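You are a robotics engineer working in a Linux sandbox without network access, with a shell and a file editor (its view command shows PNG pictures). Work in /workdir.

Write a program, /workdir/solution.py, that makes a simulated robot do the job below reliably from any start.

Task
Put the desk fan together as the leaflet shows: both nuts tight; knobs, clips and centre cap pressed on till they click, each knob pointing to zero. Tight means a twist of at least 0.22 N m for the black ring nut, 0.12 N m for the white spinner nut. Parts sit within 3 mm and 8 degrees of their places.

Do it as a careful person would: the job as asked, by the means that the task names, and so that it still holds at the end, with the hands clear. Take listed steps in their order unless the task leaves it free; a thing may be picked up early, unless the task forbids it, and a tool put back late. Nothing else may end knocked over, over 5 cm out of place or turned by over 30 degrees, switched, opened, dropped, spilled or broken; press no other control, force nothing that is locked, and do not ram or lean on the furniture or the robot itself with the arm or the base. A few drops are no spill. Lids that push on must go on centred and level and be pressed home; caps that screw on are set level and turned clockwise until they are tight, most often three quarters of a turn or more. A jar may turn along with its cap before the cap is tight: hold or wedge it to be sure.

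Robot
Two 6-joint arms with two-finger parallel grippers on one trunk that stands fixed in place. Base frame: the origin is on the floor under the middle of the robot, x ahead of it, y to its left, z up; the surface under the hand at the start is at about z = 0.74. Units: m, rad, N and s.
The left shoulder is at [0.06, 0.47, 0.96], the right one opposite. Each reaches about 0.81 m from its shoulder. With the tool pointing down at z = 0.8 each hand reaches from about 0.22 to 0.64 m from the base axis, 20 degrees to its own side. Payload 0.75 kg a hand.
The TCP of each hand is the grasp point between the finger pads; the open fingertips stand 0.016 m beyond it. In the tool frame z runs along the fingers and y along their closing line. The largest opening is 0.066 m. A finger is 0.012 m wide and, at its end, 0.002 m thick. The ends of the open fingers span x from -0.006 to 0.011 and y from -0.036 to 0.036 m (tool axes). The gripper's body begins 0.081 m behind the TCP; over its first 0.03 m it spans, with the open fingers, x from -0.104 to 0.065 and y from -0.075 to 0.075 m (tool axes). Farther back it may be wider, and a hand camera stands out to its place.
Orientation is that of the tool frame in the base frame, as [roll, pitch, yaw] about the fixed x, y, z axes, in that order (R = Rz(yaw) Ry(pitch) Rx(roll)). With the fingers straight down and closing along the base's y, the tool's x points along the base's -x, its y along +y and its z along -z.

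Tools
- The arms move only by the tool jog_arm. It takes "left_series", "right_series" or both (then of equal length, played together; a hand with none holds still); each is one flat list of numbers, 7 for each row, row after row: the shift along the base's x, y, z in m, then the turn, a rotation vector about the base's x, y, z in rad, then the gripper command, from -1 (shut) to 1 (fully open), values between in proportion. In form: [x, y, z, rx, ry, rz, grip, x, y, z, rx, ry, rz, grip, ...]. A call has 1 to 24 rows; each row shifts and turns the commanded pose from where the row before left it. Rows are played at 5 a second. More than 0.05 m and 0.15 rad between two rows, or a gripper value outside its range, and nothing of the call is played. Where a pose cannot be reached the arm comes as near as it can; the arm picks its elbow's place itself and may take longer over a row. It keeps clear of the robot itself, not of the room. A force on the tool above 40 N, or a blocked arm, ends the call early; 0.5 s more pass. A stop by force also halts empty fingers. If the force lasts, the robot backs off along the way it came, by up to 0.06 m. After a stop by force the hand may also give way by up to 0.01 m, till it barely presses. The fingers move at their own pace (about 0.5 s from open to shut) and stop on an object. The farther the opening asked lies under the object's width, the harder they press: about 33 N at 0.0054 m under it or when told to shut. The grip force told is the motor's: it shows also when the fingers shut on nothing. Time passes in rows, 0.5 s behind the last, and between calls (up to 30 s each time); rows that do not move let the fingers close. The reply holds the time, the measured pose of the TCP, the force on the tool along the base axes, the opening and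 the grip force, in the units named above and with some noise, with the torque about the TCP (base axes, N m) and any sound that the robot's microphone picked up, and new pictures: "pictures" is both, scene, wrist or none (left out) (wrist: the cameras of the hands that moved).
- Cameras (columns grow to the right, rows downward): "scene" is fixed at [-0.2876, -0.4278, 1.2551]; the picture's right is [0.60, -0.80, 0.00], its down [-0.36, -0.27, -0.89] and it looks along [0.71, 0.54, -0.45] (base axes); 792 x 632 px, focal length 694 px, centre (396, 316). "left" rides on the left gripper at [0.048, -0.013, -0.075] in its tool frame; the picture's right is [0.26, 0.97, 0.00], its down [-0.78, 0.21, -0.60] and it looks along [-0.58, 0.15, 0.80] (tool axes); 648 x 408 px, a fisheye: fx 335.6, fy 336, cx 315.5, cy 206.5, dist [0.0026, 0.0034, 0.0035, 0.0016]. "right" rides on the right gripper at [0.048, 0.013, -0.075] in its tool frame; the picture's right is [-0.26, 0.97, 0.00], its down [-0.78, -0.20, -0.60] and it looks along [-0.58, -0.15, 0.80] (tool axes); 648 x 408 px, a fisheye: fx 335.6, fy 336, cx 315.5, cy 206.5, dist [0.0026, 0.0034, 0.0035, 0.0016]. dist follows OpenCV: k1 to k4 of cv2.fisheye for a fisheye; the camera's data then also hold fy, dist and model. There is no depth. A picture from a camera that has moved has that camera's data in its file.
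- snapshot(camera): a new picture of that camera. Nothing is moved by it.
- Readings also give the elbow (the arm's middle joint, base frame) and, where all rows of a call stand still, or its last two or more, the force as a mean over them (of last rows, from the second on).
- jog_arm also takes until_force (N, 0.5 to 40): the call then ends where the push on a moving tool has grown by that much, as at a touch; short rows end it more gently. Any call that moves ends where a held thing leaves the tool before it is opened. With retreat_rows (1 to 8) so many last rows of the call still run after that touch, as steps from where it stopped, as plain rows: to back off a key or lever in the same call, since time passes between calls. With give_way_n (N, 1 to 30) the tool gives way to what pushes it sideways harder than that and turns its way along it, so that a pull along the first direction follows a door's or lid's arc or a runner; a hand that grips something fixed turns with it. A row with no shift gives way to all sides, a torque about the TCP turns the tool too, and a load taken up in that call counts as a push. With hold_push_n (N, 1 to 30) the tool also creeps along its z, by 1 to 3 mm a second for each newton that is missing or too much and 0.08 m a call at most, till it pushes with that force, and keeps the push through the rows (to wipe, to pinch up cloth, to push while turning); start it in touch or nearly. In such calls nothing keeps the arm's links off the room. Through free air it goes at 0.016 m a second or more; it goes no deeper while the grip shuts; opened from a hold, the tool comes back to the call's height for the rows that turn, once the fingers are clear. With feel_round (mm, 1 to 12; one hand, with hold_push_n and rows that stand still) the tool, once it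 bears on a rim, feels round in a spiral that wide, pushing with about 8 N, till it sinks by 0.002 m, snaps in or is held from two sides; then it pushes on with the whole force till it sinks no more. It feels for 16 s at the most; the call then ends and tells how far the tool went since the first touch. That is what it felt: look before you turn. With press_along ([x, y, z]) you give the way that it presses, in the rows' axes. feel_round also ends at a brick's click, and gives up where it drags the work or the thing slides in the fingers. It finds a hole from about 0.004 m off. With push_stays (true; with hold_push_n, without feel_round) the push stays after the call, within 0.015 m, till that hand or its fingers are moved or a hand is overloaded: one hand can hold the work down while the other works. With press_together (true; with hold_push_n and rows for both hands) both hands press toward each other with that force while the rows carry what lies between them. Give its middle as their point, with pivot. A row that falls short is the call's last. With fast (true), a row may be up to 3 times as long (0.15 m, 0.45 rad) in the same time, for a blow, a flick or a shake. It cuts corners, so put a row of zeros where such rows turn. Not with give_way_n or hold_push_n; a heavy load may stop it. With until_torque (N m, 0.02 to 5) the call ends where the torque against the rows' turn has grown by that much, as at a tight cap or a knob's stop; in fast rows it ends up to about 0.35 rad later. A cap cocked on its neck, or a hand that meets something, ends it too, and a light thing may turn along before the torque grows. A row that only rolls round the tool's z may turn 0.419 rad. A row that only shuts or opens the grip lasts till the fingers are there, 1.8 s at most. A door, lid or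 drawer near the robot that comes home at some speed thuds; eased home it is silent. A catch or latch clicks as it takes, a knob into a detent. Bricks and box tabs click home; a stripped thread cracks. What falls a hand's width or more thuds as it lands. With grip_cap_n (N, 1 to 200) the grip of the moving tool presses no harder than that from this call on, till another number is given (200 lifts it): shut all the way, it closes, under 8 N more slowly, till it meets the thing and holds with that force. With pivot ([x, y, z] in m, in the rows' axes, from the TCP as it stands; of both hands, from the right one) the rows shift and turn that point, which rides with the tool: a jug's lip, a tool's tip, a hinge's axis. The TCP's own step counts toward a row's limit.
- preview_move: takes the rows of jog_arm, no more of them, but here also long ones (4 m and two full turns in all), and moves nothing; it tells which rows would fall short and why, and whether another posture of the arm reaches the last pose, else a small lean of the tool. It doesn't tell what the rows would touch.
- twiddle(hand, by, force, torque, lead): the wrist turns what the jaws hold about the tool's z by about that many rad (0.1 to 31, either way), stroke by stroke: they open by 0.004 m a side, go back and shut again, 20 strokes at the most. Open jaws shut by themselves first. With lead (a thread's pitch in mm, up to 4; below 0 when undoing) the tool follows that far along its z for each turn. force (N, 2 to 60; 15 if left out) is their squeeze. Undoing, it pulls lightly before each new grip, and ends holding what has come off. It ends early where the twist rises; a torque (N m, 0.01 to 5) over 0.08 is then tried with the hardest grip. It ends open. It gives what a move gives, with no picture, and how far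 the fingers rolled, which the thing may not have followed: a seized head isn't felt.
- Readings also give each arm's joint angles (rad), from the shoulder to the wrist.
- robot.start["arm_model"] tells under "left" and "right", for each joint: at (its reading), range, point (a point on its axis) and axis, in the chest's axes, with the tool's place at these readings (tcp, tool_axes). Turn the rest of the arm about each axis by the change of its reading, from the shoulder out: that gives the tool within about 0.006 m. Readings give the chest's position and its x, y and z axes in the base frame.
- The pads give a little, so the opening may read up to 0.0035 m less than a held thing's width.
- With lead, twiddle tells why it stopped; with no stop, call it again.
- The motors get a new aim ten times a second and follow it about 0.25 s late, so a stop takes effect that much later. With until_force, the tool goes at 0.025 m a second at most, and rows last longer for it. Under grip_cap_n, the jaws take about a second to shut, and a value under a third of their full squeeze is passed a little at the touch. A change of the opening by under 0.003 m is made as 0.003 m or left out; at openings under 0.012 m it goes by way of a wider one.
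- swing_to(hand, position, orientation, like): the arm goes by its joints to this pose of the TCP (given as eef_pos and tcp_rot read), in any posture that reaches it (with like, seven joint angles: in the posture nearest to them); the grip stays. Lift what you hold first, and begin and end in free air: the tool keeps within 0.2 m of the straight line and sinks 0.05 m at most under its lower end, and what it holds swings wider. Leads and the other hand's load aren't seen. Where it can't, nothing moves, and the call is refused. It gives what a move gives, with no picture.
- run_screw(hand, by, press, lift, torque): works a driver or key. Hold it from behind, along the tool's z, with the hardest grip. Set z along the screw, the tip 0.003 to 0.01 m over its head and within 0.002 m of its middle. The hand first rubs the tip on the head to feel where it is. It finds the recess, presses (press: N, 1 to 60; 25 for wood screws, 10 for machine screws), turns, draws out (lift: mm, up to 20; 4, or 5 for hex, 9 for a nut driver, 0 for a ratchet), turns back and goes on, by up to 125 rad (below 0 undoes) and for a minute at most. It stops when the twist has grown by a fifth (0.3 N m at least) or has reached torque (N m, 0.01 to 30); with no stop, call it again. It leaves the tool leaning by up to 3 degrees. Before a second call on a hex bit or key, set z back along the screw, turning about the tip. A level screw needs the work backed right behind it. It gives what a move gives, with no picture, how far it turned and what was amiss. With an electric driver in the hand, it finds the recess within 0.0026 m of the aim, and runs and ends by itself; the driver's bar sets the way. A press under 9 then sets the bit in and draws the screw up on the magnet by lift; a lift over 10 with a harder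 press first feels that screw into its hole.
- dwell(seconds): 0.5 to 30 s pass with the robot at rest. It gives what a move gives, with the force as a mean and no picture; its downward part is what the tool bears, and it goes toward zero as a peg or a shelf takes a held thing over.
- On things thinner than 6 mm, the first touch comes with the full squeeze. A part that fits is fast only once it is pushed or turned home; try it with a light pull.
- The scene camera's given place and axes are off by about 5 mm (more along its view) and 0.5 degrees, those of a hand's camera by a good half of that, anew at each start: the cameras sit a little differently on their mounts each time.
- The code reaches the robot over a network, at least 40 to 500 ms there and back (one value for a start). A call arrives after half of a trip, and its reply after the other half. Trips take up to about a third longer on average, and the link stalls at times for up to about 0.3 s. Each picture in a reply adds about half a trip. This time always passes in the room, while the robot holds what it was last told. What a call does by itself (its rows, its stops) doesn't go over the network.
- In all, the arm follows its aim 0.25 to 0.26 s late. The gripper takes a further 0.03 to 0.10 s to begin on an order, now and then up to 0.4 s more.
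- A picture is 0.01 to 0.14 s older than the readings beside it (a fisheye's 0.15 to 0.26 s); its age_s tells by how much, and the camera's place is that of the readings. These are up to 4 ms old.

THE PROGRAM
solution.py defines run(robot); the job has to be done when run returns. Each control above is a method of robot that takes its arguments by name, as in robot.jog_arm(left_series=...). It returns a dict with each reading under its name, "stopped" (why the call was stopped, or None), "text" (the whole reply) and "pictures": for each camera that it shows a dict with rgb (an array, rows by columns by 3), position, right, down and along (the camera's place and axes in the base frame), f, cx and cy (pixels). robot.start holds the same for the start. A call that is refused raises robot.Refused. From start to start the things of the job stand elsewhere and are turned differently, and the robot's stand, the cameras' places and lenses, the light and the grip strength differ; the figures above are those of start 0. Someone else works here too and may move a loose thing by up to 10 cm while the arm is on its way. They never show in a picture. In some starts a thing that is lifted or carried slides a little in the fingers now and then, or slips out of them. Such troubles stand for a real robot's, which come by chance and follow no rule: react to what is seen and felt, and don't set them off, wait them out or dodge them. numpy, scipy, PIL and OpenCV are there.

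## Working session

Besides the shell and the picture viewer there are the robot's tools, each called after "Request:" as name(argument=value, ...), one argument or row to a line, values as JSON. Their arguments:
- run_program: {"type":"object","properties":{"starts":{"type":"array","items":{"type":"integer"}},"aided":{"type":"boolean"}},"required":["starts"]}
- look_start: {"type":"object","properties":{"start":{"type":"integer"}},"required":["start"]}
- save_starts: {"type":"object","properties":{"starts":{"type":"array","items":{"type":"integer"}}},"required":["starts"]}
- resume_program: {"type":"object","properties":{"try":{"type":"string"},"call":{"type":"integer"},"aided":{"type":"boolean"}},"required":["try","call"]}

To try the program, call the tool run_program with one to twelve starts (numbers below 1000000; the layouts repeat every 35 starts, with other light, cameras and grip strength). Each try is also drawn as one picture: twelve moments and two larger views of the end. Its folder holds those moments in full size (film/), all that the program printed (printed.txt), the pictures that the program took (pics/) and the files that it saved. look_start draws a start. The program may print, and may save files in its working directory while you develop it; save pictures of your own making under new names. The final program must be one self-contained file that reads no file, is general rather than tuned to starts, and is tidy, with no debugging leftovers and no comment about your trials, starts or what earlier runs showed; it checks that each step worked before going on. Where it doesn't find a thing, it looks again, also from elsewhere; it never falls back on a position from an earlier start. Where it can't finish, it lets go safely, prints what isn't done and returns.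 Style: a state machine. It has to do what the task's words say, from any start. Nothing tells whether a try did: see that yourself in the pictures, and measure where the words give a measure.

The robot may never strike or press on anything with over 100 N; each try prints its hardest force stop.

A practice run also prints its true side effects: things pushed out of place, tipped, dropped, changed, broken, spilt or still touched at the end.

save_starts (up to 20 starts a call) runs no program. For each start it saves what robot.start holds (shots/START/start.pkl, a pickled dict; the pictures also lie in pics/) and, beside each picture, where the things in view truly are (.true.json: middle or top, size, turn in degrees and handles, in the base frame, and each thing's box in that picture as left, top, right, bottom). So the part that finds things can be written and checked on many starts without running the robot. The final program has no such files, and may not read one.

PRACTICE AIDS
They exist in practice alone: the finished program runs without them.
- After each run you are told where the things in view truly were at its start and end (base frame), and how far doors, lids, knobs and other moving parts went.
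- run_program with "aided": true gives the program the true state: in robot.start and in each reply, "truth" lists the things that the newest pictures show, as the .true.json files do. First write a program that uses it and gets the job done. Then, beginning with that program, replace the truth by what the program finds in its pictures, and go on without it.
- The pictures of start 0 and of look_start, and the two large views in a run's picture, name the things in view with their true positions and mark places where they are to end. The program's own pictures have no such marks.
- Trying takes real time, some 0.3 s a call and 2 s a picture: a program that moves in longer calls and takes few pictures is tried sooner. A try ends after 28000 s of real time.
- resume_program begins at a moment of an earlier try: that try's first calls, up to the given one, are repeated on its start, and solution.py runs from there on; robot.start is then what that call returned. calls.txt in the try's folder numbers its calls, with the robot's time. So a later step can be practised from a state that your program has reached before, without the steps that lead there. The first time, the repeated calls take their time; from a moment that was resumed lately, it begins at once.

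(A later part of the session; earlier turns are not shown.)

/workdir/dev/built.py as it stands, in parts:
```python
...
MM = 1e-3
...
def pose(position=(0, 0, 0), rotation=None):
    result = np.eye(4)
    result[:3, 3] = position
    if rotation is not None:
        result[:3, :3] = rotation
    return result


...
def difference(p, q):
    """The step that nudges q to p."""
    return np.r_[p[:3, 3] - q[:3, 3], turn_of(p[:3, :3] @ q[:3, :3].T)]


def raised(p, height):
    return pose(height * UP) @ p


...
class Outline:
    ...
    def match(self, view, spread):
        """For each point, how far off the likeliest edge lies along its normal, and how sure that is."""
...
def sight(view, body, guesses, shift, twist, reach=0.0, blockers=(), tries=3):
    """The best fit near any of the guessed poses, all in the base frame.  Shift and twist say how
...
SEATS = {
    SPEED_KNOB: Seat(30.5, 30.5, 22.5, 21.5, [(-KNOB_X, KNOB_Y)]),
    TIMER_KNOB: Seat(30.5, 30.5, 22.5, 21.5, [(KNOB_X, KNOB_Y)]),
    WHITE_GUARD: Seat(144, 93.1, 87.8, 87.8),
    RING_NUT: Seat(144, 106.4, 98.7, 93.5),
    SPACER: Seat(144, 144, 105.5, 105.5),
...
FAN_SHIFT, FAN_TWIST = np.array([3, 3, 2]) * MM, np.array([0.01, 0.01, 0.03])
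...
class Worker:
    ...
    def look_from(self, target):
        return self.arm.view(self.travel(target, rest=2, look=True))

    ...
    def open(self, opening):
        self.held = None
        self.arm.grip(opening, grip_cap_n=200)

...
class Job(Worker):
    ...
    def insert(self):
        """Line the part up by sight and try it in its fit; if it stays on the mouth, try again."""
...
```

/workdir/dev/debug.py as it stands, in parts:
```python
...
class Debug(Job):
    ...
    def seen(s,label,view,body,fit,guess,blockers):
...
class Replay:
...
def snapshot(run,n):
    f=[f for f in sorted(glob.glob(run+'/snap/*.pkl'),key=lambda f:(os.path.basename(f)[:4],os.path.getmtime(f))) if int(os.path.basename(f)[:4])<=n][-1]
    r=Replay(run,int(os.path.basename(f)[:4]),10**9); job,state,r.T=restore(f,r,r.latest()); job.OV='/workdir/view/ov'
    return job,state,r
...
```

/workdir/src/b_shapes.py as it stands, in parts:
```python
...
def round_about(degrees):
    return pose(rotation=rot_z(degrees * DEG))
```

```bash
cd /workdir; awk '/PLAN teal.*MOUNT/{p=1} p' runs/045_start104/log.txt | grep -v "held sup" | cut -c1-175 | head -70
```

```text
   PLAN teal guard right at [551.6 -94. ] lean 20 cost 0.3 MOUNT [0. 0.]
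[519] == rehearse t=1153 cpu=107
[520]   fan sup 0.70/240 d [ 0.6 -1.5  0.7 -0.5  0.6 36.2]  
[520] == approach t=1158 cpu=108
[521]   loose sup 0.70/153 d [-0.5  1.2 -0.9 -0.2 -0.  -0.1] at [551.2 -92.8 747.1] yaw -1 tilt 0 TRUE [545. -86. 770.] yaw -90.0 tilt 0
[522]   loose sup 0.69/123 d [ 0.2  0.2  0.4 -0.   0.1  0.1] at [551.3 -92.6 747.6] yaw -1 tilt 0 TRUE [545. -86. 770.] yaw -90.0 tilt 0
[522] == take t=1165 cpu=109
[531]   shut [16.6  0.8 50.8] F=[7.9 5.6 0.5] gap=18.4 
[532] == offer t=1182 cpu=109
[533]   fan sup 0.44/161 d [-0.1 -0.1 -0.   0.  -0.   0. ] part-seat [-3.  -0.4 33.5 -0.4  0.2  0.2] TRUE-seat [-3.  -0.4 33.7] yaw 30 tilt 1
[541] == insert t=1200 cpu=109
[543]   fan sup 0.45/118 d [-0.2  0.1 -0.  -0.  -0.   0. ] part-seat [ 1.7 -0.3 18.2 -0.2  0.1  0. ] TRUE-seat [ 2.  -0.4 17.7] yaw 30 tilt 1
[548]   aimed [ 0.1 -0.2  4.1  0.6  4.2 -1.8] F=[6.4 8.2 0.2] gap=18.4 TRUE-seat [ 1.   0.6 16.7] yaw 30 tilt 1
[549]   probed 0.1 F=[-1.3 -1.3  2.7] gap=18.4 TRUE-seat [ 1.  -0.4  6.7] yaw 30 tilt 1
[550]   fan sup 0.44/85 d [-0.1  0.1  0.1 -0.  -0.   0. ] part-seat [ 0.8 -0.6  6.5 -0.   0.2  0.1] TRUE-seat [ 1.  -0.4  6.7] yaw 30 tilt 1
[551]   seated 0.3 F=[ 0.2 -0.3  3.8] gap=18.4 TRUE-seat [1.  1.6 0.7] yaw 30 tilt 1
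[553] == inspect t=1217 cpu=110
[554]   fan sup 0.53/46 d [ 1.   0.8 -0.2  0.1  0.   0.3]  
[554]   on fan sup 0.66/84 d [ 0.5 -0.1  0.4  0.2 -0.1 -0.3]  TRUE-seat [ 2.   1.6 -0.3] yaw 30 tilt 0
[554] == choose t=1219 cpu=110
   PLAN clip right at [ 333.2 -176.2] lean 10 cost 0.8 MOUNT [ 59.6 -59.6]
[554] == approach t=1219 cpu=115
[555]   loose sup 0.96/62 d [ 1.8 -1.1 -2.3  0.1 -0.4  0. ] at [ 335.  -177.2  745.5] yaw 0 tilt 0 TRUE [ 328. -171.  754.] yaw 32.0 tilt 0
[556]   loose sup 0.95/62 d [-1.   1.1  2.4 -0.1  0.3 -0. ] at [ 334.  -176.2  747.9] yaw -0 tilt 0 TRUE [ 328. -171.  754.] yaw 32.0 tilt 0
[556] == take t=1232 cpu=115
[563]   shut [ 4.4 -0.4 20.9] F=[-2.9 -3.1 -0.6] gap=11.7 
[564] == offer t=1245 cpu=115
[566]   fan sup 0.71/92 d [ 0.7  1.8 -0.1 -0.3  0.3 -0.4] part-seat [-2.  -2.3 16.3  0.3 -0.2  0.4] TRUE-seat [ 42.9 -10.7  18.7] yaw 0 tilt 1
[566] == insert t=1252 cpu=115
[569]   fan sup 0.73/101 d [ 0.1 -0.  -0.  -0.1 -0.1  0.1] part-seat [-0.   0.9 15.2  0.4 -0.   0. ] TRUE-seat [44.9 -6.7 16.7] yaw 0 tilt 0
[571]   aimed [ 0.1 -0.   9.   1.7  0.8 -0.7] F=[-3.  -4.1 -2.1] gap=11.7 TRUE-seat [44.9 -7.7 18.7] yaw 0 tilt 1
[572]   probed 0.8 F=[0.5 0.7 3.1] gap=11.7 TRUE-seat [44.9 -6.7  4.7] yaw 0 tilt 1
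[573]   fan sup 0.68/58 d [-0.   0.4  0.1  0.1 -0.   0.1] part-seat [ 0.3  0.7  2.9 -0.3  0.2 -0.1] TRUE-seat [44.9 -6.7  4.7] yaw 0 tilt 1
[574]   seated -0.3 F=[-3.  -2.8  1.7] gap=11.7 TRUE-seat [44.9 -7.7  2.7] yaw 0 tilt 1
[574] == press t=1263 cpu=116
[575]   bear 4 F=[-5.2 -5.2  4.5] gap=11.7 
[576]   bear 8 F=[-0.8 -2.6  8.5] gap=11.7 
[577]   bear 12 F=[3.  2.1 4.8] gap=11.7 
[578]   bear 16 F=[ 2.2 -0.8 15.6] gap=12.0 
[579]   bear 20 F=[-0.4  1.   3.2] gap=11.5 
[581] == inspect t=1273 cpu=116
[582]   fan sup 0.47/21 d [-1.2 -1.4  0.3  0.3 -0.1 -0.6]  
[582]   on fan sup 0.40/62 d [ 1.  -0.4  5.9 -0.1 -1.7 -0. ]  TRUE-seat [  22.9  -24.7 -129.3] yaw 0 tilt 90
Setback in step 'inspect': the clip is not in its place
[582] == recover t=1275 cpu=116
[585] == survey t=1279 cpu=116
[608]   fan sup 0.67/162 d [  3.2 -10.4  -1.3   0.5   0.1  -1.5]  
   stand [382.6  -5. ] -44 things cen(399,-204) cli(351,178) cli(355,-119) cli(314,-117) cli(251,6)/89 13
[608] == choose t=1358 cpu=127
   PLAN clip left at [351.7 178.7] lean 10 cost 0.8 MOUNT [-59.6  59.6]
[608] == approach t=1358 cpu=131
[609]   loose sup 0.96/62 d [ 0.7 -0.5 -2.1  0.4 -0.2  0. ] at [352.4 178.3 745.8] yaw 0 tilt 0 TRUE [341. 183. 754.] yaw -99.0 tilt 0
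[610]   loose sup 0.95/62 d [-0.7 -0.3  1.6 -0.2  0.1 -0. ] at [351.6 177.9 747.4] yaw 0 tilt 0 TRUE [341. 183. 754.] yaw -99.0 tilt 0
[610] == take t=1379 cpu=132
[613]   shut [ 4.1 -0.1 20.7] F=[-2.9  4.1  0.2] gap=11.7 
[614] == offer t=1385 cpu=132
[615]   fan sup 0.73/64 d [-0.4 -1.8 -0.3  0.2  0.1  0.2] part-seat [ 0.9  2.5 21.3 -0.1 -0.5 -0.2] TRUE-seat [-36.    1.8  22.7] yaw 0 tilt 0
[615] == insert t=1391 cpu=132
[617]   fan sup 0.73/60 d [-0.5 -0.1 -0.4  0.1  0.1 -0.1] part-seat [ 0.4 -0.1 15.   0.1 -0.  -0. ] TRUE-seat [-37.   -1.2  15.7] yaw 0 tilt 1
[617]   aimed [ 0.3 -0.1  7.2  1.8 -0.9 -0.6] F=[-6.4  7.6 -1. ] gap=11.7 TRUE-seat [-37.   -1.2  15.7] yaw 0 tilt 1
[618]   probed 0.1 F=[ 1.2 -1.5  3.6] gap=11.7 TRUE-seat [-37.   -1.2   2.7] yaw 0 tilt 0
[619]   fan sup 0.72/39 d [ 0.4  0.4  0.8 -0.1 -0.   0.3] part-seat [-0.4 -0.7  1.2  0.1 -0.1 -0.1] TRUE-seat [-37.   -1.2   2.7] yaw 0 tilt 0
[619]   seated -0.3 F=[ 1.2 -1.5  3.6] gap=11.7 TRUE-seat [-37.   -1.2   2.7] yaw 0 tilt 0
[619] == press t=1395 cpu=132
[620]   bear 4 F=[-2.8  2.2  5.3] gap=11.7 
[621]   bear 8 F=[-2.8  1.8 11.4] gap=11.7 
[622]   bear 12 F=[ 1.4 -3.4 17. ] gap=11.7 
[623]   bear 16 F=[-0.1 -1.2 21.7] gap=11.7 
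[624]   bear 20 F=[ 1.8 -0.6 25.2] gap=11.7 
[626] == inspect t=1405 cpu=132
```

```bash
cd /workdir; grep -A1 "== rehearse" runs/045_*/log.txt | grep "fan sup" | cut -c1-120; cat > /tmp/a.py <<'E'
import sys; sys.path.insert(0,'/workdir/dev')
from debug import *
import debug
job,state,r=debug.snapshot('runs/045_start104',519)
seat=SEATS[job.kind]
view=job.look_from(raised(job.plan.end, seat.mouth - seat.end + 6 * MM))
fan=job.fan
for reach in (0,.01):
    f=sight(view,fan.body,[fan.pose],FAN_SHIFT,FAN_TWIST,reach); print(reach,f.support,f.count,difference(f.pose,fan.pose)*U)
job.seen('fan',view,fan.body,f,fan.pose,())
for yaw in range(-42,43,6):
    f=sight(view,fan.body,[fan.pose@round_about(yaw)],FAN_SHIFT,FAN_TWIST,.015); print(yaw,round(f.support,2),f.count,difference(f.pose,fan.pose)*U)
E
python /tmp/a.py; python -c "
import cv2,numpy as np
a=cv2.imread('/workdir/view/ov/0520.jpg'); b=cv2.imread('/workdir/runs/045_start104/ov/0520.jpg')
cv2.imwrite('/workdir/view/c.jpg',cv2.resize(np.vstack([a,b]),None,fx=.7,fy=.7,interpolation=cv2.INTER_AREA))"
```

```text
runs/045_start100/log.txt-[223]   fan sup 0.70/366 d [ 1.8 -0.8 -0.8 -0.1 -0.3  1.5]  
runs/045_start100/log.txt-[442]   fan sup 0.77/537 d [ 0.5 -0.2 -0.1 -0.5  0.3  0. ]  
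runs/045_start100/log.txt-[610]   fan sup 0.76/239 d [ 0.8 -2.3 -0.4 -0.8  0.4 30. ]  
runs/045_start101/log.txt-[208]   fan sup 0.78/609 d [ 0.2 -2.3 -0.4  0.1 -0.4 -0.1]  
runs/045_start101/log.txt-[420]   fan sup 0.74/536 d [-0.   0.6 -0.2  0.2 -0.   0. ]  
runs/045_start101/log.txt-[573]   fan sup 0.80/229 d [ 0.7  0.4  0.1  0.2  0.4 36. ]  
runs/045_start102/log.txt-[183]   fan sup 0.72/356 d [ 0.7 -0.8  0.1 -0.3 -0.1  0.1]  
runs/045_start102/log.txt-[375]   fan sup 0.74/555 d [-0.6 -0.   0.3 -0.3  0.3 -0.1]  
runs/045_start102/log.txt-[561]   fan sup 0.82/323 d [-1.5 -2.3  0.5 -0.5  0.3 -0.4]  
runs/045_start103/log.txt-[229]   fan sup 0.77/597 d [ 0.2 -0.9  0.3 -0.3 -0.5  0. ]  
runs/045_start103/log.txt-[417]   fan sup 0.70/530 d [ 0.5 -0.3 -0.4 -0.1 -0.2  0.3]  
runs/045_start103/log.txt-[552]   fan sup 0.76/303 d [ 0.9 -0.6  0.3 -0.4  0.4 -0.2]  
runs/045_start104/log.txt-[197]   fan sup 0.77/541 d [-0.5 -1.8 -0.2 -0.2 -0.5  1.4]  
runs/045_start104/log.txt-[367]   fan sup 0.78/502 d [ 0.5 -0.7 -0.4  0.  -0.2 -0. ]  
runs/045_start104/log.txt-[520]   fan sup 0.70/240 d [ 0.6 -1.5  0.7 -0.5  0.6 36.2]  
runs/045_start105/log.txt-[265]   fan sup 0.80/593 d [-0.9 -1.2  0.4 -0.1 -0.3 -0.1]  
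runs/045_start105/log.txt-[438]   fan sup 0.72/517 d [ 2.2  1.4  0.1 -0.1 -0.4 -0. ]  
runs/045_start105/log.txt-[490]   fan sup 0.41/497 d [-0.1 -0.1  0.1  0.3 -0.1  0. ]  
runs/045_start106/log.txt-[209]   fan sup 0.70/359 d [ 1.5 -0.1  1.1 -0.5 -0.   1.4]  
runs/045_start106/log.txt-[360]   fan sup 0.75/555 d [ 0.  -0.1  0.9 -0.3  0.5  0.1]  
runs/045_start106/log.txt-[504]   fan sup 0.83/292 d [-2.  -0.6  0.1  0.1  0.4  0.4]  
runs/045_start107/log.txt-[243]   fan sup 0.71/242 d [-0.2  0.1  0.4 -0.4  0.5  1. ]  
runs/045_start107/log.txt-[378]   fan sup 0.71/515 d [ 1.4  0.4  0.6 -0.3  0.4 -0.1]  
runs/045_start107/log.txt-[510]   fan sup 0.82/228 d [ 0.3  0.  -1.4 -0.1  0.1 24. ]  
0 0.578155364381833 316 [ 0.7 -1.4  0.7 -0.6  0.3  0.6]
0.01 0.5763995130289586 316 [ 0.7 -1.4  0.7 -0.6  0.3  0.6]
[520]   fan sup 0.58/316 d [ 0.7 -1.4  0.7 -0.6  0.3  0.6]  
-42 0.6 285 [  0.7  -1.4   0.7  -0.7   0.1 -42.7]
-36 0.59 298 [  0.7  -1.5   0.7  -0.7   0.1 -36.3]
-30 0.57 317 [  0.6  -1.5   0.7  -0.7   0.2 -30.1]
-24 0.57 316 [  0.6  -1.5   0.7  -0.7   0.2 -24.9]
-18 0.57 317 [  0.7  -1.5   0.7  -0.7   0.2 -18.6]
-12 0.55 322 [  0.7  -1.5   0.7  -0.7   0.3 -12.3]
-6 0.55 324 [ 0.7 -1.5  0.7 -0.6  0.3 -6.3]
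0 0.58 316 [ 0.7 -1.4  0.7 -0.6  0.3  0.6]
6 0.69 312 [ 1.1 -1.   0.8 -0.4  0.2  5.9]
12 0.61 287 [ 0.6 -1.4  0.7 -0.6  0.4 11.1]
18 0.64 266 [ 0.8 -1.4  0.7 -0.5  0.4 18.8]
24 0.64 264 [ 0.8 -1.4  0.7 -0.5  0.4 24.5]
30 0.68 247 [ 0.6 -1.5  0.7 -0.5  0.5 30.1]
36 0.7 240 [ 0.6 -1.5  0.7 -0.5  0.6 36.2]
42 0.65 263 [ 0.7 -1.5  0.7 -0.5  0.5 41.5]
```

View /workdir/view/c.jpg

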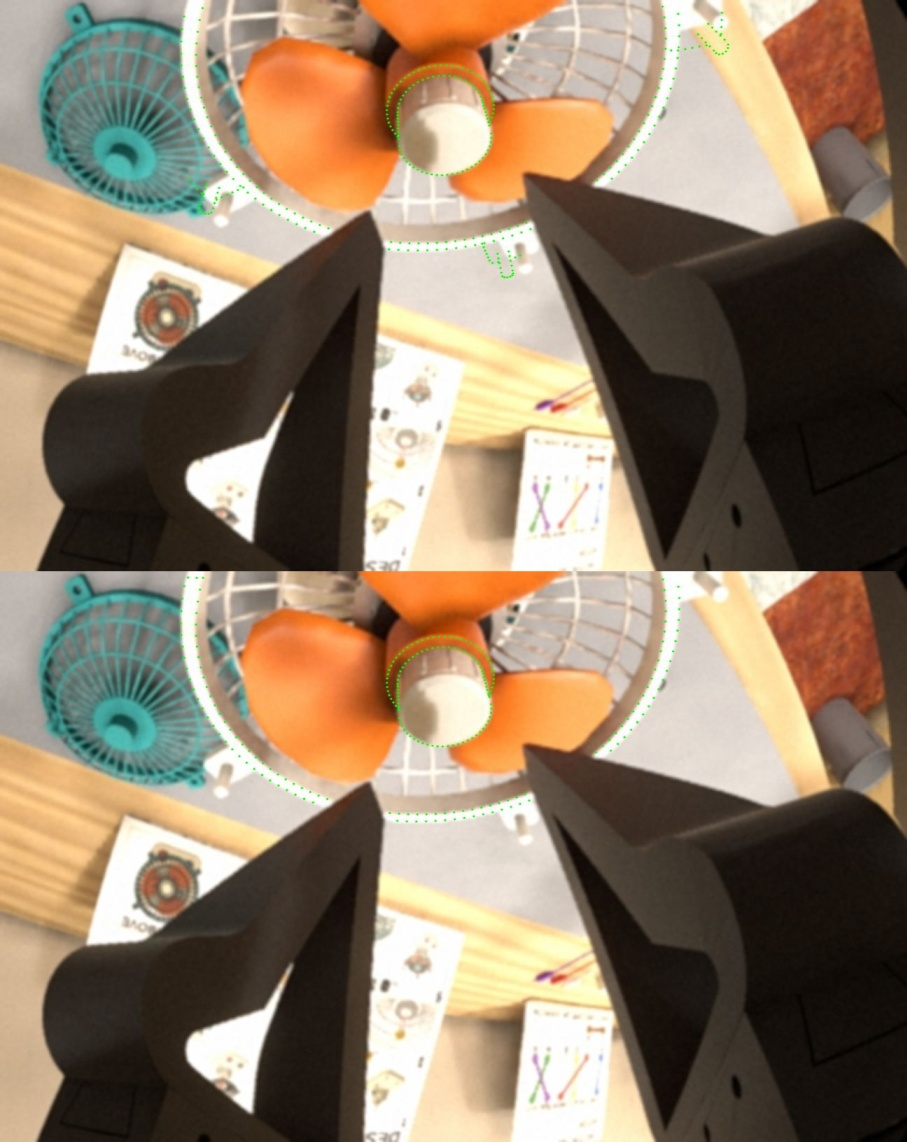

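```bash
cd /workdir; for s in 104 107; do awk '/PLAN spinner.*MOUNT/{p=1} /PLAN teal/{p=0} p' runs/045_start$s/log.txt | awk '/first stroke/{p=1} p' | grep -v "held sup" | sed 's/F=\[[^]]*\]//; s/TRUE-seat//' | awk '/twist/{printf "%s@%s ",$3,$4; next} {print}' | cut -c1-420 | tail -22; done
```

```text
[473]   fan sup 0.85/140 d [ 1.   2.8 -0.2  0.1  0.  -0.2]  
[473]   on fan sup 0.85/68 d [ 0.2  0.1  2.8 -0.   0.   0. ]   [ 0.9 -0.1  2.2] yaw 0 tilt 0
[476]   closed 5.7  gap=23.5 
[477]   stroke 6 137.3 2.5  gap=23.5 
[480]   fan sup 0.82/147 d [ 0.5  0.2 -0.   0.  -0.1  0.1]  
[480]   on fan sup 0.87/68 d [0.2 0.1 1.8 0.  0.  0. ]   [ 0.9 -0.1  1.2] yaw 0 tilt 0
[482]   closed 4.0  gap=23.2 
[483]   stroke 7 136.3 2.5  gap=23.0 
[486]   fan sup 0.82/145 d [ 0.2  1.2 -0.1  0.1 -0.  -0.1]  
[486]   on fan sup 0.89/68 d [ 0.4  0.2  1.  -0.   0.   0. ]   [-0.  -0.4  0.2] yaw 0 tilt 0
[490]   closed 4.7  gap=22.8 
[493] !! stopped in row 5 (left hand): the torque grew by the amount asked; the commanded pose is now the measured one
[493]   stroke 8 135.5 -0.46  gap=22.8 
[493] == tighten t=1114 cpu=106
0.182@-0.476 0.182@-0.466 0.178@-0.446 0.198@-0.431 0.18@-0.417 0.249@-0.395 [504]   fan sup 0.73/158 d [ 0.2  0.4 -0.   0.   0.1  0.3]  
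[504]   on fan sup 0.75/68 d [ 0.1  0.2  0.5 -0.   0.   0. ]   [-0.  -0.4  0.2] yaw 0 tilt 0
[510]   closed 5.8  gap=22.8 
[510] == tighten t=1138 cpu=106
0.193@-2.592 0.172@-2.577 0.276@-2.559 [517] == inspect t=1147 cpu=107
[518]   fan sup 0.88/147 d [ 0.6  0.1  0.4  0.  -0.1 -0.4]  
[518]   on fan sup 0.87/68 d [0.4 0.2 0.5 0.4 0.  0. ]   [-0.   0.6  0.2] yaw 0 tilt 0
[518] == choose t=1148 cpu=107
[453]   fan sup 0.79/153 d [-0.4 -0.5  0.2 -0.5  0.1  0.2]  
[453]   on fan sup 0.83/68 d [-0.1 -0.6  2.3  0.  -0.   0. ]   [-0.3 -0.7  2.2] yaw 0 tilt 0
[457]   closed 6.4  gap=23.2 
[458]   stroke 5 136.8 2.49  gap=23.2 
[461]   fan sup 0.81/145 d [ 0.6  1.5  0.2 -0.1  0.1  0.3]  
[461]   on fan sup 0.79/68 d [-0.2 -0.7  1.5  0.   0.  -0. ]   [-0.1 -0.1  1.2] yaw 0 tilt 0
[467]   closed 4.9  gap=22.9 
[471]   stroke 6 136.0 2.49  gap=22.9 
[474]   fan sup 0.85/136 d [ 0.1  1.3 -0.3  0.1 -0.3  0. ]  
[474]   on fan sup 0.70/46 d [ 0.1 -0.6  0.3  0.  -0.   0. ]   [-0.1 -0.1  0.2] yaw 0 tilt 0
[477]   closed 4.4  gap=22.9 
[480] !! stopped in row 9 (left hand): the torque grew by the amount asked; the commanded pose is now the measured one
[480]   stroke 7 134.8 -0.05  gap=22.3 
[480] == tighten t=1195 cpu=178
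0.128@-0.061 0.196@-0.04 0.177@-0.027 0.187@-0.011 0.189@0.01 0.148@0.022 0.252@0.041 [492]   fan sup 0.80/146 d [ 0.5  0.8 -0.3  0.2 -0.2  0.4]  
[492]   on fan sup 0.58/47 d [ 0.3 -0.2 -0.2  0.   0.  -0. ]   [-0.1 -0.1  0.2] yaw 0 tilt 0
[499]   closed 3.1  gap=22.3 
[499] == tighten t=1220 cpu=179
0.179@-2.594 0.193@-2.574 0.207@-2.566 0.242@-2.55 [507] == inspect t=1229 cpu=179
[508]   fan sup 0.83/155 d [0.1 0.4 0.3 0.6 0.1 0. ]  
[508]   on fan sup 0.86/68 d [0.4 0.2 0.8 0.4 0.  0. ]   [-0.1 -0.1  0.2] yaw 0 tilt 0
[508] == choose t=1231 cpu=179
```

```bash
cd /workdir; cat > dev/t_yaw.py <<'E'
import sys,re; sys.path.insert(0,'/workdir/dev')
from debug import *
for run in sorted(glob.glob(f'/workdir/runs/{sys.argv[1]}_*')):
    R=Replay(run,0,10**9).R; marks={}
    for l in open(run+'/log.txt'):
        m=re.match(r'\[(\d+)\] (?:== (tighten|catch_thread|rehearse|press|tap))',l)
        if m: marks[int(m.group(1))]=m.group(2)[:3]
    out=[]; last=None; on=False
    for n in sorted(R):
        t=[t for t in R[n][3].get('truth',[]) if t['name']=='small white guard' and t['centre'][2]>.855 and t['centre'][2]<.862]
        if t:
            v=(round(t[0]['centre'][0]*1e3),round(t[0]['centre'][1]*1e3),round(t[0]['yaw']))
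            if last is None or max(abs(a-b) for a,b in zip(v,last))>int(sys.argv[2]): out.append(f'{n}:{v[0]},{v[1]},{v[2]}'); last=v
        if n in marks and last: out.append(marks[n].upper())
    print(run[-3:],*out)
E
python dev/t_yaw.py 045 2
```

```text
100 242:363,-4,-88 CAT 329:364,-1,-87 TIG TIG 391:363,2,-86 REH CAT 516:367,11,-80 547:369,15,-77 573:370,19,-75 TIG TIG REH PRE PRE PRE
101 228:358,-11,-81 CAT 259:358,-7,-80 317:359,-4,-79 TIG TIG REH CAT 533:362,2,-75 TIG TIG REH PRE PRE TAP TAP
102 201:360,12,-100 CAT TIG TIG REH CAT 453:363,15,-99 460:365,18,-97 474:367,22,-95 484:370,27,-92 491:373,31,-89 TIG TIG REH PRE PRE 643:374,34,-89 PRE PRE PRE TAP
103 251:399,41,159 288:398,44,161 CAT 342:398,47,162 TIG TIG REH CAT 490:400,51,164 TIG TIG REH PRE PRE TAP PRE TAP
104 212:362,-9,-174 CAT 257:364,-6,-173 276:366,-2,-170 313:366,1,-169 315:365,1,-166 TIG TIG REH 414:368,2,-166 CAT 445:369,6,-163 470:372,8,-162 TIG TIG REH PRE PRE TAP TAP
105 284:365,4,-90 CAT 313:366,7,-89 347:366,10,-87 TIG TIG REH REH
106 227:353,-9,-90 CAT 267:354,-3,-88 282:355,0,-86 TIG TIG REH CAT 449:356,3,-85 455:357,6,-83 TIG TIG REH PRE 601:352,-6,-91 602:354,-9,-92 604:352,8,-85 PRE TAP PRE PRE 858:356,24,-81
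107 259:352,-4,4 CAT 292:354,0,6 304:355,4,8 316:356,7,10 TIG TIG REH CAT 434:358,10,12 441:360,14,15 469:361,17,16 TIG TIG REH PRE PRE PRE PRE
```

```bash
cd /workdir; cat > /tmp/a.py <<'E'
import sys,re; sys.path.insert(0,'/workdir/dev')
from debug import *
np.set_printoptions(precision=1)
run,a,b=sys.argv[1],int(sys.argv[2]),int(sys.argv[3])
R=Replay(run,0,10**9).R
for n in range(a,b):
    _,name,kw,d=R[n]
    for s in('left','right'):
        if s+'_series' in kw:
            rows=np.array(kw[s+'_series']).reshape(-1,7)
            t=[t for t in d.get('truth',[]) if t['name']=='small white guard']
            print(n,s[0],len(rows),'cmd',rows[:,:3].sum(0)*1e3,'rot',rows[:,3:6].sum(0)*57.3,'g',round(rows[-1,6],2),'pos',np.array(d[s+'_eef_pos'])*1e3,'gap',round(d[s+'_finger_gap']*1e3,1),(np.array(t[0]['centre'][:2])*1e3,t[0]['yaw']) if t else '')
E
python /tmp/a.py runs/045_start102 453 492
```

```text
453 l 14 cmd [0. 0. 0.] rot [   4.2   -8.8 -289.9] g -1.0 pos [360.2  15.4 913.6] gap 23.2 (array([363.,  15.]), -99.0)
454 l 2 cmd [ 0.4 -0.7 11. ] rot [-1.1 -0.5 -0.1] g -1.0 pos [360.2  15.4 913.6] gap 23.2 (array([363.,  15.]), -99.0)
455 l 3 cmd [0. 0. 0.] rot [0. 0. 0.] g 0.1 pos [359.9  15.7 913.7] gap 36.3 (array([363.,  15.]), -99.0)
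456 l 15 cmd [0. 0. 0.] rot [ -7.   14.4 291.9] g 0.1 pos [359.6  16.3 911.6] gap 36.3 (array([363.,  15.]), -99.0)
457 l 3 cmd [  2.2   0.7 -10.1] rot [ 0.4  1.6 -0.5] g 0.1 pos [361.3  16.1 910.3] gap 36.3 (array([363.,  15.]), -99.0)
458 l 3 cmd [-0.8 -0.   6.9] rot [-0.5 -0.5 -0. ] g -1.0 pos [362.   17.  908.7] gap 23.6 (array([363.,  15.]), -99.0)
459 l 3 cmd [ -0.    1.9 -13.1] rot [1.3 0.5 0. ] g -1.0 pos [362.   16.9 908.4] gap 23.6 (array([363.,  15.]), -99.0)
460 l 14 cmd [0. 0. 0.] rot [  -0.8   -7.9 -290.9] g -1.0 pos [362.1  18.2 906.8] gap 23.6 (array([365.,  18.]), -97.0)
461 l 1 cmd [0.9 0.1 9.6] rot [-0.6 -0.4  0.4] g -1.0 pos [362.2  19.1 907.1] gap 23.6 (array([365.,  19.]), -97.0)
462 l 3 cmd [0.1 0.9 0.3] rot [ 0.1  0.  -0. ] g 0.1 pos [361.7  19.8 907.6] gap 36.6 (array([365.,  19.]), -97.0)
463 l 15 cmd [0. 0. 0.] rot [ -1.   10.7 291.8] g 0.1 pos [361.3  20.  905.2] gap 36.6 (array([365.,  19.]), -97.0)
464 l 3 cmd [2.5 1.5 9. ] rot [-1.6 -0.2 -0.4] g 0.1 pos [364.4  19.5 911. ] gap 36.6 (array([365.,  19.]), -97.0)
465 l 3 cmd [ 1.2  1.  -1.1] rot [ 0.3 -0.3  0.3] g 0.1 pos [364.9  20.4 909.6] gap 36.6 (array([365.,  19.]), -97.0)
466 l 6 cmd [-1.3 -1.6 -5.6] rot [ 0.2  0.6 -0.2] g 0.1 pos [364.7  21.3 909.4] gap 36.6 (array([365.,  19.]), -97.0)
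467 l 6 cmd [ 0.  -0.  -0.2] rot [-0.  0.  0.] g 0.1 pos [365.3  19.9 910.4] gap 36.6 (array([365.,  19.]), -97.0)
468 l 6 cmd [-0.  0.  1.] rot [ 0.  0. -0.] g 0.1 pos [365.1  20.4 910.6] gap 36.6 (array([365.,  19.]), -97.0)
469 l 6 cmd [0.  0.  0.2] rot [-0.1 -0.1  0. ] g 0.1 pos [365.1  20.4 910.8] gap 36.6 (array([365.,  19.]), -97.0)
470 l 6 cmd [-0.   0.   0.2] rot [-0.   0.1 -0. ] g 0.1 pos [364.9  20.5 910.6] gap 36.6 (array([365.,  19.]), -97.0)
471 l 6 cmd [ 0.  -0.  -0.2] rot [-0.  -0.1  0. ] g 0.1 pos [365.1  20.3 910.5] gap 36.6 (array([365.,  19.]), -97.0)
472 l 6 cmd [ 0.  -0.  -0.1] rot [ 0. -0.  0.] g 0.1 pos [365.3  19.3 911.3] gap 36.6 (array([365.,  19.]), -97.0)
473 l 3 cmd [ 0.8 -0.6  0.8] rot [-0.1 -0.3  0. ] g -1.0 pos [364.3  19.5 911.2] gap 23.6 (array([365.,  19.]), -97.0)
474 l 14 cmd [0. 0. 0.] rot [   2.   -17.8 -290.8] g -1.0 pos [365.8  21.9 911.1] gap 23.6 (array([367.,  22.]), -95.0)
475 l 1 cmd [ 0.5  2.6 -0.3] rot [0.4 0.1 0.3] g -1.0 pos [365.8  22.1 911.1] gap 23.6 (array([367.,  22.]), -95.0)
476 l 3 cmd [ 0.   0.2 -0. ] rot [ 0. -0.  0.] g 0.1 pos [366.2  22.6 911.4] gap 36.6 (array([367.,  22.]), -95.0)
477 l 15 cmd [0. 0. 0.] rot [ -1.8  16.  291.6] g 0.1 pos [365.7  23.3 909.9] gap 36.6 (array([367.,  22.]), -95.0)
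478 l 3 cmd [  2.4   1.  -10.3] rot [ 0.6  0.4 -0.1] g 0.1 pos [368.   23.2 907.6] gap 36.6 (array([367.,  22.]), -95.0)
479 l 6 cmd [-2.2  0.3  7.1] rot [-0.4  0.   0. ] g 0.1 pos [365.9  24.3 906.8] gap 36.6 (array([367.,  22.]), -95.0)
480 l 6 cmd [ 0.  -0.  -0.8] rot [ 0.1 -0.1  0. ] g 0.1 pos [366.4  24.6 906.8] gap 36.6 (array([367.,  22.]), -95.0)
481 l 6 cmd [ 0. -0.  0.] rot [-0.1  0.1 -0. ] g 0.1 pos [367.3  23.2 907.6] gap 36.6 (array([367.,  22.]), -95.0)
482 l 6 cmd [-0.   0.   0.8] rot [ 0.   0.1 -0. ] g 0.1 pos [366.1  23.  907.6] gap 36.6 (array([367.,  22.]), -95.0)
483 l 3 cmd [-0.5 -0.3 -0. ] rot [0.1 0.  0. ] g -1.0 pos [366.5  23.5 907.5] gap 23.9 (array([367.,  22.]), -95.0)
484 l 14 cmd [0. 0. 0.] rot [  -0.6  -15.4 -291.4] g -1.0 pos [367.8  27.1 907.3] gap 23.6 (array([370.,  27.]), -92.0)
485 l 1 cmd [ 1.7  4.1 -0.4] rot [0.3 0.3 0.8] g -1.0 pos [367.9  27.3 907.3] gap 23.6 (array([370.,  27.]), -92.0)
486 l 3 cmd [ 0.1  0.2 -0. ] rot [-0.   0.2 -0. ] g 0.1 pos [367.4  27.  907.3] gap 36.6 (array([370.,  27.]), -92.0)
487 l 15 cmd [0. 0. 0.] rot [  2.6  14.  291.6] g 0.1 pos [367.7  28.2 908.3] gap 36.6 (array([370.,  27.]), -92.0)
488 l 6 cmd [1.3 0.3 1. ] rot [ 0.1 -0.4 -0.2] g 0.1 pos [368.8  28.1 908.3] gap 36.6 (array([370.,  27.]), -92.0)
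489 l 6 cmd [ 0. -0.  0.] rot [-0.1  0.   0. ] g 0.1 pos [369.3  27.8 909.2] gap 36.6 (array([370.,  27.]), -92.0)
490 l 3 cmd [0.  0.3 0.9] rot [ 0.2 -0.  -0. ] g -1.0 pos [369.2  28.6 909.4] gap 23.9 (array([370.,  27.]), -92.0)
491 l 14 cmd [0. 0. 0.] rot [  -0.5  -13.4 -291.9] g -1.0 pos [369.2  31.4 909.1] gap 23.2 (array([373.,  31.]), -89.0)
```

```bash
cd /workdir; awk '/PLAN teal.*MOUNT/{p=1} p' runs/045_start103/log.txt | grep -E "PLAN|Setback|stand \[|probed|seated|snap|on fan" | sed 's/F=\[[^]]*\]//; s/TRUE-seat//'| cut -c1-150 | head -48; echo; awk '/PLAN propel.*MOUNT/{p=1} p' runs/045_start105/log.txt | grep -v "held sup" | sed 's/F=\[[^]]*\]//; s/TRUE-seat//'| cut -c1-170 | head -42 | tail -28
```

```text
   PLAN teal guard right at [588.4 -26.8] lean 40 cost 0.9 MOUNT [0. 0.]
[573]   probed -1.3  gap=18.4  [-0.1  0.1  4.7] yaw -0 tilt 1
[575]   seated -0.0  gap=18.4  [-0.1 -0.9 -0.3] yaw -0 tilt 0
[578]   on fan sup 0.62/73 d [-0.7 -0.2  0.2  0.8 -1.5  0. ]   [-0.1 -0.9 -0.3] yaw -0 tilt 0
   PLAN clip right at [ 412.  -180.3] lean 10 cost 0.8 MOUNT [ 59.6 -59.6]
[592]   probed 1.0  gap=11.7  [-0.1 -0.8  4.7] yaw 0 tilt 0
[594]   seated -1.4  gap=11.7  [-0.1  0.2  0.7] yaw 0 tilt 0
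[598] !! heard: snap
[601]   on fan sup 0.67/41 d [-0.   0.6  0.1 -1.  -0.3 -0. ]   [-0.1  0.2 -0.3] yaw 0 tilt 0
   PLAN clip left at [400.3 307.6] lean -0 cost 0.8 MOUNT [-59.6 -59.6]
[622]   probed -0.4  gap=12.0  [ 0.  -0.9  2.7] yaw 0 tilt 1
[623]   seated 0.7  gap=12.0  [ 0.  -0.9  2.7] yaw 0 tilt 1
[631]   on fan sup 0.79/44 d [ 0.4  0.2  0.9  0.4 -0.5  0. ]   [ 1.  -0.9  0.7] yaw 0 tilt 0
[638] !! heard: snap
[643]   on fan sup 0.88/43 d [ 0.1  0.6  0.6  0.3 -1.   0. ]   [ 0.  -0.9 -0.3] yaw 0 tilt 0
   PLAN clip right at [ 638.1 -173.2] lean 30 cost 1.3 MOUNT [59.6 59.6]
[659]   probed 1.0  gap=12.0  [-0.3 -0.9  1.7] yaw 0 tilt 3
[663]   seated 1.2  gap=12.0  [-0.3  0.1  1.7] yaw 0 tilt 3
[671]   on fan sup 0.62/51 d [ 0.1  0.7  0.9 -0.5  0.2  0. ]   [-0.3 -0.9  0.7] yaw 0 tilt 0
[678] !! heard: snap
[683]   on fan sup 0.57/41 d [-0.2  0.4 -0.3 -0.  -1.1  0. ]   [-0.3 -0.9 -0.3] yaw 0 tilt 0
Setback in step 'choose': there is no way to get the clip to its place
   stand [403.8  51.9] -105 things cen(449,-101) cli(335,11) 13
Setback in step 'choose': there is no way to get the clip to its place
   stand [404.7  51.8] -105 things cen(449,-100) cli(492,85) 13
Setback in step 'choose': there is no way to get the clip to its place
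   stand [404.3  52. ] -105 things cen(449,-101) cli(491,86) 13
Setback in step 'choose': there is no way to get the clip to its place
   stand [404.5  52.1] -105 things cen(450,-102) cli(594,682) 13
   PLAN clip left at [594.9 682.3] lean -0 cost 2.0 MOUNT [-59.6  59.6]
   PLAN clip left at [594.1 680.6] lean 30 cost 1.4 FERRY [521.3 541.7]
Setback in step 'approach': the clip is not where it was
   stand [404.6  51.9] -105 things cen(449,-100) cli(491,85) 13
Setback in step 'choose': there is no way to get the clip to its place
   stand [404.7  51.9] -105 things cen(449,-101) cli(492,85) 13
Setback in step 'choose': there is no way to get the clip to its place
   stand [404.3  51.9] -105 things cen(449,-101) cli(331,11) 13
Setback in step 'choose': there is no way to get the clip to its place
   stand [404.5  52.2] -105 things cen(449,-100) cli(491,85) 13
Setback in step 'choose': there is no way to get the clip to its place

[458]   fan sup 0.84/114 d [-0.4 -0.1  0.   0.  -0.   0.1] part-seat [ 0.8  0.9 21.6 -2.1  0.4  1.4]  [ 1.5 -0.6 22. ] yaw 6 tilt 4
[459]   seated -0.5  gap=29.0  [ 1.5 -0.6  1. ] yaw 6 tilt 3
[461] == inspect t=1191 cpu=222
[462]   fan sup 0.84/211 d [-0.3  0.1  0.3  0.   0.5 -0.4]  
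[462]   on fan sup 0.40/154 d [ 0.1  0.2 -0.7 -0.3 -0.9  0.7]   [ 1.4 -0.8  0. ] yaw 15 tilt 0
Setback in step 'inspect': the propeller is not in its place
[462] == recover t=1193 cpu=222
[465] == survey t=1197 cpu=222
[488]   fan sup 0.51/678 d [ 0.1 -0.1  0.4 -0.2  0.1 -0.2]  
   stand [364.2  10.7] -87 things tea(518,-139) pro(494,-307)/9 cen(522,-285) spi(384,449)/28 cli(312,-216) cli(338,-277) cli(424,185) cli(348,-119) 13
[488] == choose t=1275 cpu=257
   PLAN propeller right at [ 494.8 -307.3] lean -0 cost 0.4 MOUNT [0. 0.]
[489] == rehearse t=1309 cpu=257
[490]   fan sup 0.41/497 d [-0.1 -0.1  0.1  0.3 -0.1  0. ]  
[490] == approach t=1314 cpu=258
[492]   loose sup 0.25/227 d [ 24.1   0.6   5.7  -6.1   7.  -75.1] at [ 519.2 -305.2  748.4] yaw -7 tilt 0 TRUE [368.  16. 872.] yaw 68.0 tilt 0
Setback in step 'approach': the propeller is not where it was
[492] == recover t=1322 cpu=258
[495] == survey t=1326 cpu=258
[519]   fan sup 0.51/679 d [ 0.1  0.5  0.3 -0.1 -0.   0. ]  
   stand [364.3  11. ] -87 things tea(517,-139) cen(521,-287) spi(385,447)/23 cli(312,-216) cli(337,-276) cli(424,184) cli(350,-120) 12
[523] == choose t=1423 cpu=297
Setback in step 'choose': there is no way to get the propeller to its place
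[523] == recover t=1423 cpu=297
[526] == survey t=1457 cpu=297
[550]   fan sup 0.52/680 d [-0.2 -0.2  0.3 -0.1  0.  -0. ]  
   stand [364.1  10.8] -87 things tea(518,-139) cen(521,-287) spi(384,448)/28 cli(312,-215) cli(338,-276) cli(424,184) cli(351,-118) 12
[554] == choose t=1553 cpu=326
```

```bash
cd /workdir; awk '/PLAN teal.*MOUNT/{p=1} p' runs/045_start106/log.txt | awk '/PLAN clip/{n++} n>=1' | sed 's/F=\[[^]]*\]//; s/TRUE-seat//; s/part-seat//'| cut -c1-170 | awk '/PLAN clip/{n++} n>=2' | head -60
```

```text
   PLAN clip right at [ 597.1 -168.1] lean 20 cost 2.3 MOUNT [59.6 59.6]
[549] == approach t=1237 cpu=113
[550]   loose sup 0.96/62 d [-0.5  1.7 -2.   0.1 -0.2  0. ] at [ 596.6 -166.5  745.8] yaw 0 tilt 0 TRUE [ 591. -177.  754.] yaw 172.0 tilt 0
[551]   loose sup 0.95/62 d [-1.  -0.2  1.2 -0.2 -0.  -0. ] at [ 595.6 -166.7  747. ] yaw -0 tilt 0 TRUE [ 591. -177.  754.] yaw 172.0 tilt 0
[551] == take t=1247 cpu=113
[556]   shut [ 4.6 -0.5 19.1]  gap=11.9 
[557]   held sup 0.96/27 d [-0.3 -0.5 -0.2  0.1 -0.1  0. ]  
[557] == offer t=1257 cpu=113
[559]   held sup 0.60/27 d [ 0.3 -0.4  0.6 -0.   0.  -0. ]  
[559]   fan sup 0.76/93 d [-1.2 -2.   0.7  0.  -0.2 -0.4]  [ 2.2  1.7 20.5 -0.3 -0.1  0.2]  [ 2.7  0.2 21.7] yaw 0 tilt 1
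[559] == insert t=1264 cpu=113
[561]   held sup 0.56/27 d [ 0.2 -0.   0.2  0.   0.   0. ]  
[561]   fan sup 0.73/82 d [-0.6  0.4 -0.4  0.1  0.1  0.1]  [ 1.   0.1 16.4 -0.  -0.  -0.1]  [ 0.7 -0.8 16.7] yaw 0 tilt 1
[565]   aimed [-0.5  0.1  4.1  1.4  6.1 -1.4]  gap=11.9  [-0.3 -0.8 12.7] yaw 0 tilt 0
[566]   probed -1.3  gap=11.9  [-1.3 -0.8  0.7] yaw 0 tilt 0
[567]   held sup 0.32/39 d [ 3.6 -3.6 -1.5  0.2  0.3 -0. ]  
[567]   fan sup 0.74/40 d [-0.5  0.3 -0.1  0.2 -0.   0.2]  [ 3.3 -3.1 -0.8  0.2  0.7 -0.2]  [-1.3  0.2  0.7] yaw 0 tilt 0
[568]   held sup 0.62/27 d [-2.9  2.5  2.9 -0.1  0.3  0. ]  
[568]   fan sup 0.74/79 d [ 0.   0.3  0.1 -0.   0.1 -0.1]  [-0.7 -1.3 13.6  0.2  0.9 -0.2]  [-1.3  0.2 11.7] yaw 0 tilt 0
[569]   held sup 0.64/27 d [-0.1  0.  -0.1 -0.  -0.  -0. ]  
[569]   fan sup 0.78/79 d [ 0.   0.1 -0.2  0.1 -0.  -0.1]  [-0.7 -1.2 13.7  0.1  0.9 -0.2]  [-1.3  0.2 12.7] yaw 0 tilt 0
[570]   aimed [-0.4 -0.3  6.9  7.9 13.2  1.7]  gap=11.9  [-1.3  1.2 13.7] yaw 0 tilt 1
[571]   probed 0.4  gap=11.9  [-1.3  1.2  0.7] yaw 0 tilt 1
[572]   held sup 0.37/39 d [ 3.5 -3.4 -1.7  1.  -0.4 -0. ]  
[572]   fan sup 0.71/38 d [-0.2 -0.2 -0.   0.  -0.1  0.1]  [ 4.  -3.6  0.5  1.5  0.2 -0.2]  [-1.3  1.2  0.7] yaw 0 tilt 1
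[573]   held sup 0.64/26 d [-2.9  2.2  3.4 -0.2  0.2  0. ]  
[573]   fan sup 0.75/78 d [ 0.2  0.3 -0.1 -0.   0.2 -0. ]  [ 0.5 -1.7 14.6  1.4  0.5  0.1]  [-1.3  0.2 11.7] yaw 0 tilt 1
[575]   held sup 0.57/26 d [ 0.3 -0.1  0.3 -0.   0.   0. ]  
[575]   fan sup 0.74/75 d [-0.   0.   0.1  0.   0.  -0.1]  [-0.1 -0.8 13.   0.1  0.1  0. ]  [-2.3  1.2  9.7] yaw 0 tilt 1
[576]   aimed [ 0.1 -0.4  5.8  3.3  0.6 -0.6]  gap=11.9  [-2.3  2.2  9.7] yaw 0 tilt 1
[577]   probed 9.6  gap=11.9  [-1.3  4.2  7.7] yaw 0 tilt 1
[578] !! the right tool went since the first touch: [-0.0006, -0.0049, -0.0074] | stopped in row 2 (right hand): it sank and bears again, o
[578]   felt  gap=11.9  [-0.4  1.8  0.7] yaw 0 tilt 4
[579]   held sup 0.48/34 d [-5.3  2.5  3.4  0.7 -1.7 -0.1]  
[579]   fan sup 0.61/60 d [-0.  -0.1 -0.8  0.1  0.  -0.8]  [-4.1  0.3  8.3  1.8 -1.3  0.2]  [-0.4  1.8  0.7] yaw 0 tilt 4
[580]   held sup 0.23/37 d [-0.3 -0.   0.3  0.1 -0.1 -0. ]  
Setback in step 'insert': the clip does not show between the fingers
[580] == recover t=1299 cpu=115
[583]   held sup 0.70/27 d [ 5.5 -2.6 -2.9 -0.2  1.5  0. ]  
[583] == offer t=1303 cpu=115
[585]   held sup 0.91/27 d [ 2.1 -1.8 -3.7  0.5  0.2  0. ]  
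[585]   fan sup 0.80/19 d [ 0.8 -1.5  1.3  0.  -0.1 -0.3]  [-0.4  0.6 13.   0.7  0.2  0.6]  [-1.4  1.8 12.7] yaw 0 tilt 6
[585] == insert t=1311 cpu=115
[586]   held sup 0.90/27 d [ 0.1 -0.1 -0.1 -0.   0.   0. ]  
[586]   fan sup 0.84/19 d [-0.1 -0.1  0.4 -0.  -0.   0.1]  [-0.3  0.3 12.5  0.7  0.3  0.5]  [-1.4  1.8 12.7] yaw 0 tilt 6
[586]   aimed [-0.3  0.4  4.7 11.5  4.6  9.1]  gap=11.9  [-1.4  1.8 12.7] yaw 0 tilt 6
[587]   probed 5.7  gap=11.9  [-0.4  1.8  8.7] yaw 0 tilt 5
[588]   held sup 0.86/27 d [-0.  -0.   0.1 -0.   0.   0. ]  
[588]   fan sup 0.79/8 d [ 0.7  0.2  0.1 -0.   0.   0.1]  [ 0.   0.5  7.6  0.9 -0.3  0.6]  [-1.4  1.8  8.7] yaw 0 tilt 5
[589]   held sup 0.94/27 d [ 0.1 -0.1 -0.1  0.   0.   0. ]  
[589]   fan sup 0.83/29 d [-0.6  0.3 -0.1  0.1 -0.1 -0.1]  [ 0.  -0.4 18.8  0.9 -0.3  0.5]  [-1.4  1.8 19.7] yaw 0 tilt 5
[591]   held sup 0.91/27 d [ 0.  -0.1 -0.1  0.   0.   0. ]  
[591]   fan sup 0.80/21 d [-0.   0.1 -0.3  0.   0.   0.1]  [-0.5 -0.5 13.6  0.1 -0.1 -0.1]  [-1.4  1.8 13.7] yaw 0 tilt 5
[592]   aimed [ 0.4  0.4  5.9  6.6 -7.3 -0.8]  gap=11.9  [-1.4  2.8 13.7] yaw 0 tilt 5
[593]   probed 6.1  gap=11.9  [-0.4  2.8  8.7] yaw 0 tilt 5
[594]   held sup 0.86/27 d [-0.1  0.2  0.1  0.  -0.  -0. ]  
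[594]   fan sup 0.88/10 d [ 0.2 -0.   0.1 -0.   0.  -0.1]  [ 0.3  1.1  7.9  0.7 -1.   0. ]  [-0.4  2.8  8.7] yaw 0 tilt 5
[595]   held sup 0.94/27 d [ 0.1 -0.1 -0.   0.   0.   0. ]  
[595]   fan sup 0.81/30 d [-0.1  0.2  0.1  0.1 -0.1  0.1]  [ 0.8  0.9 19.4  0.8 -0.8 -0.4]  [-0.4  2.8 20.7] yaw 0 tilt 5
[597]   held sup 0.93/27 d [ 0.  0. -0.  0.  0.  0.]  
```

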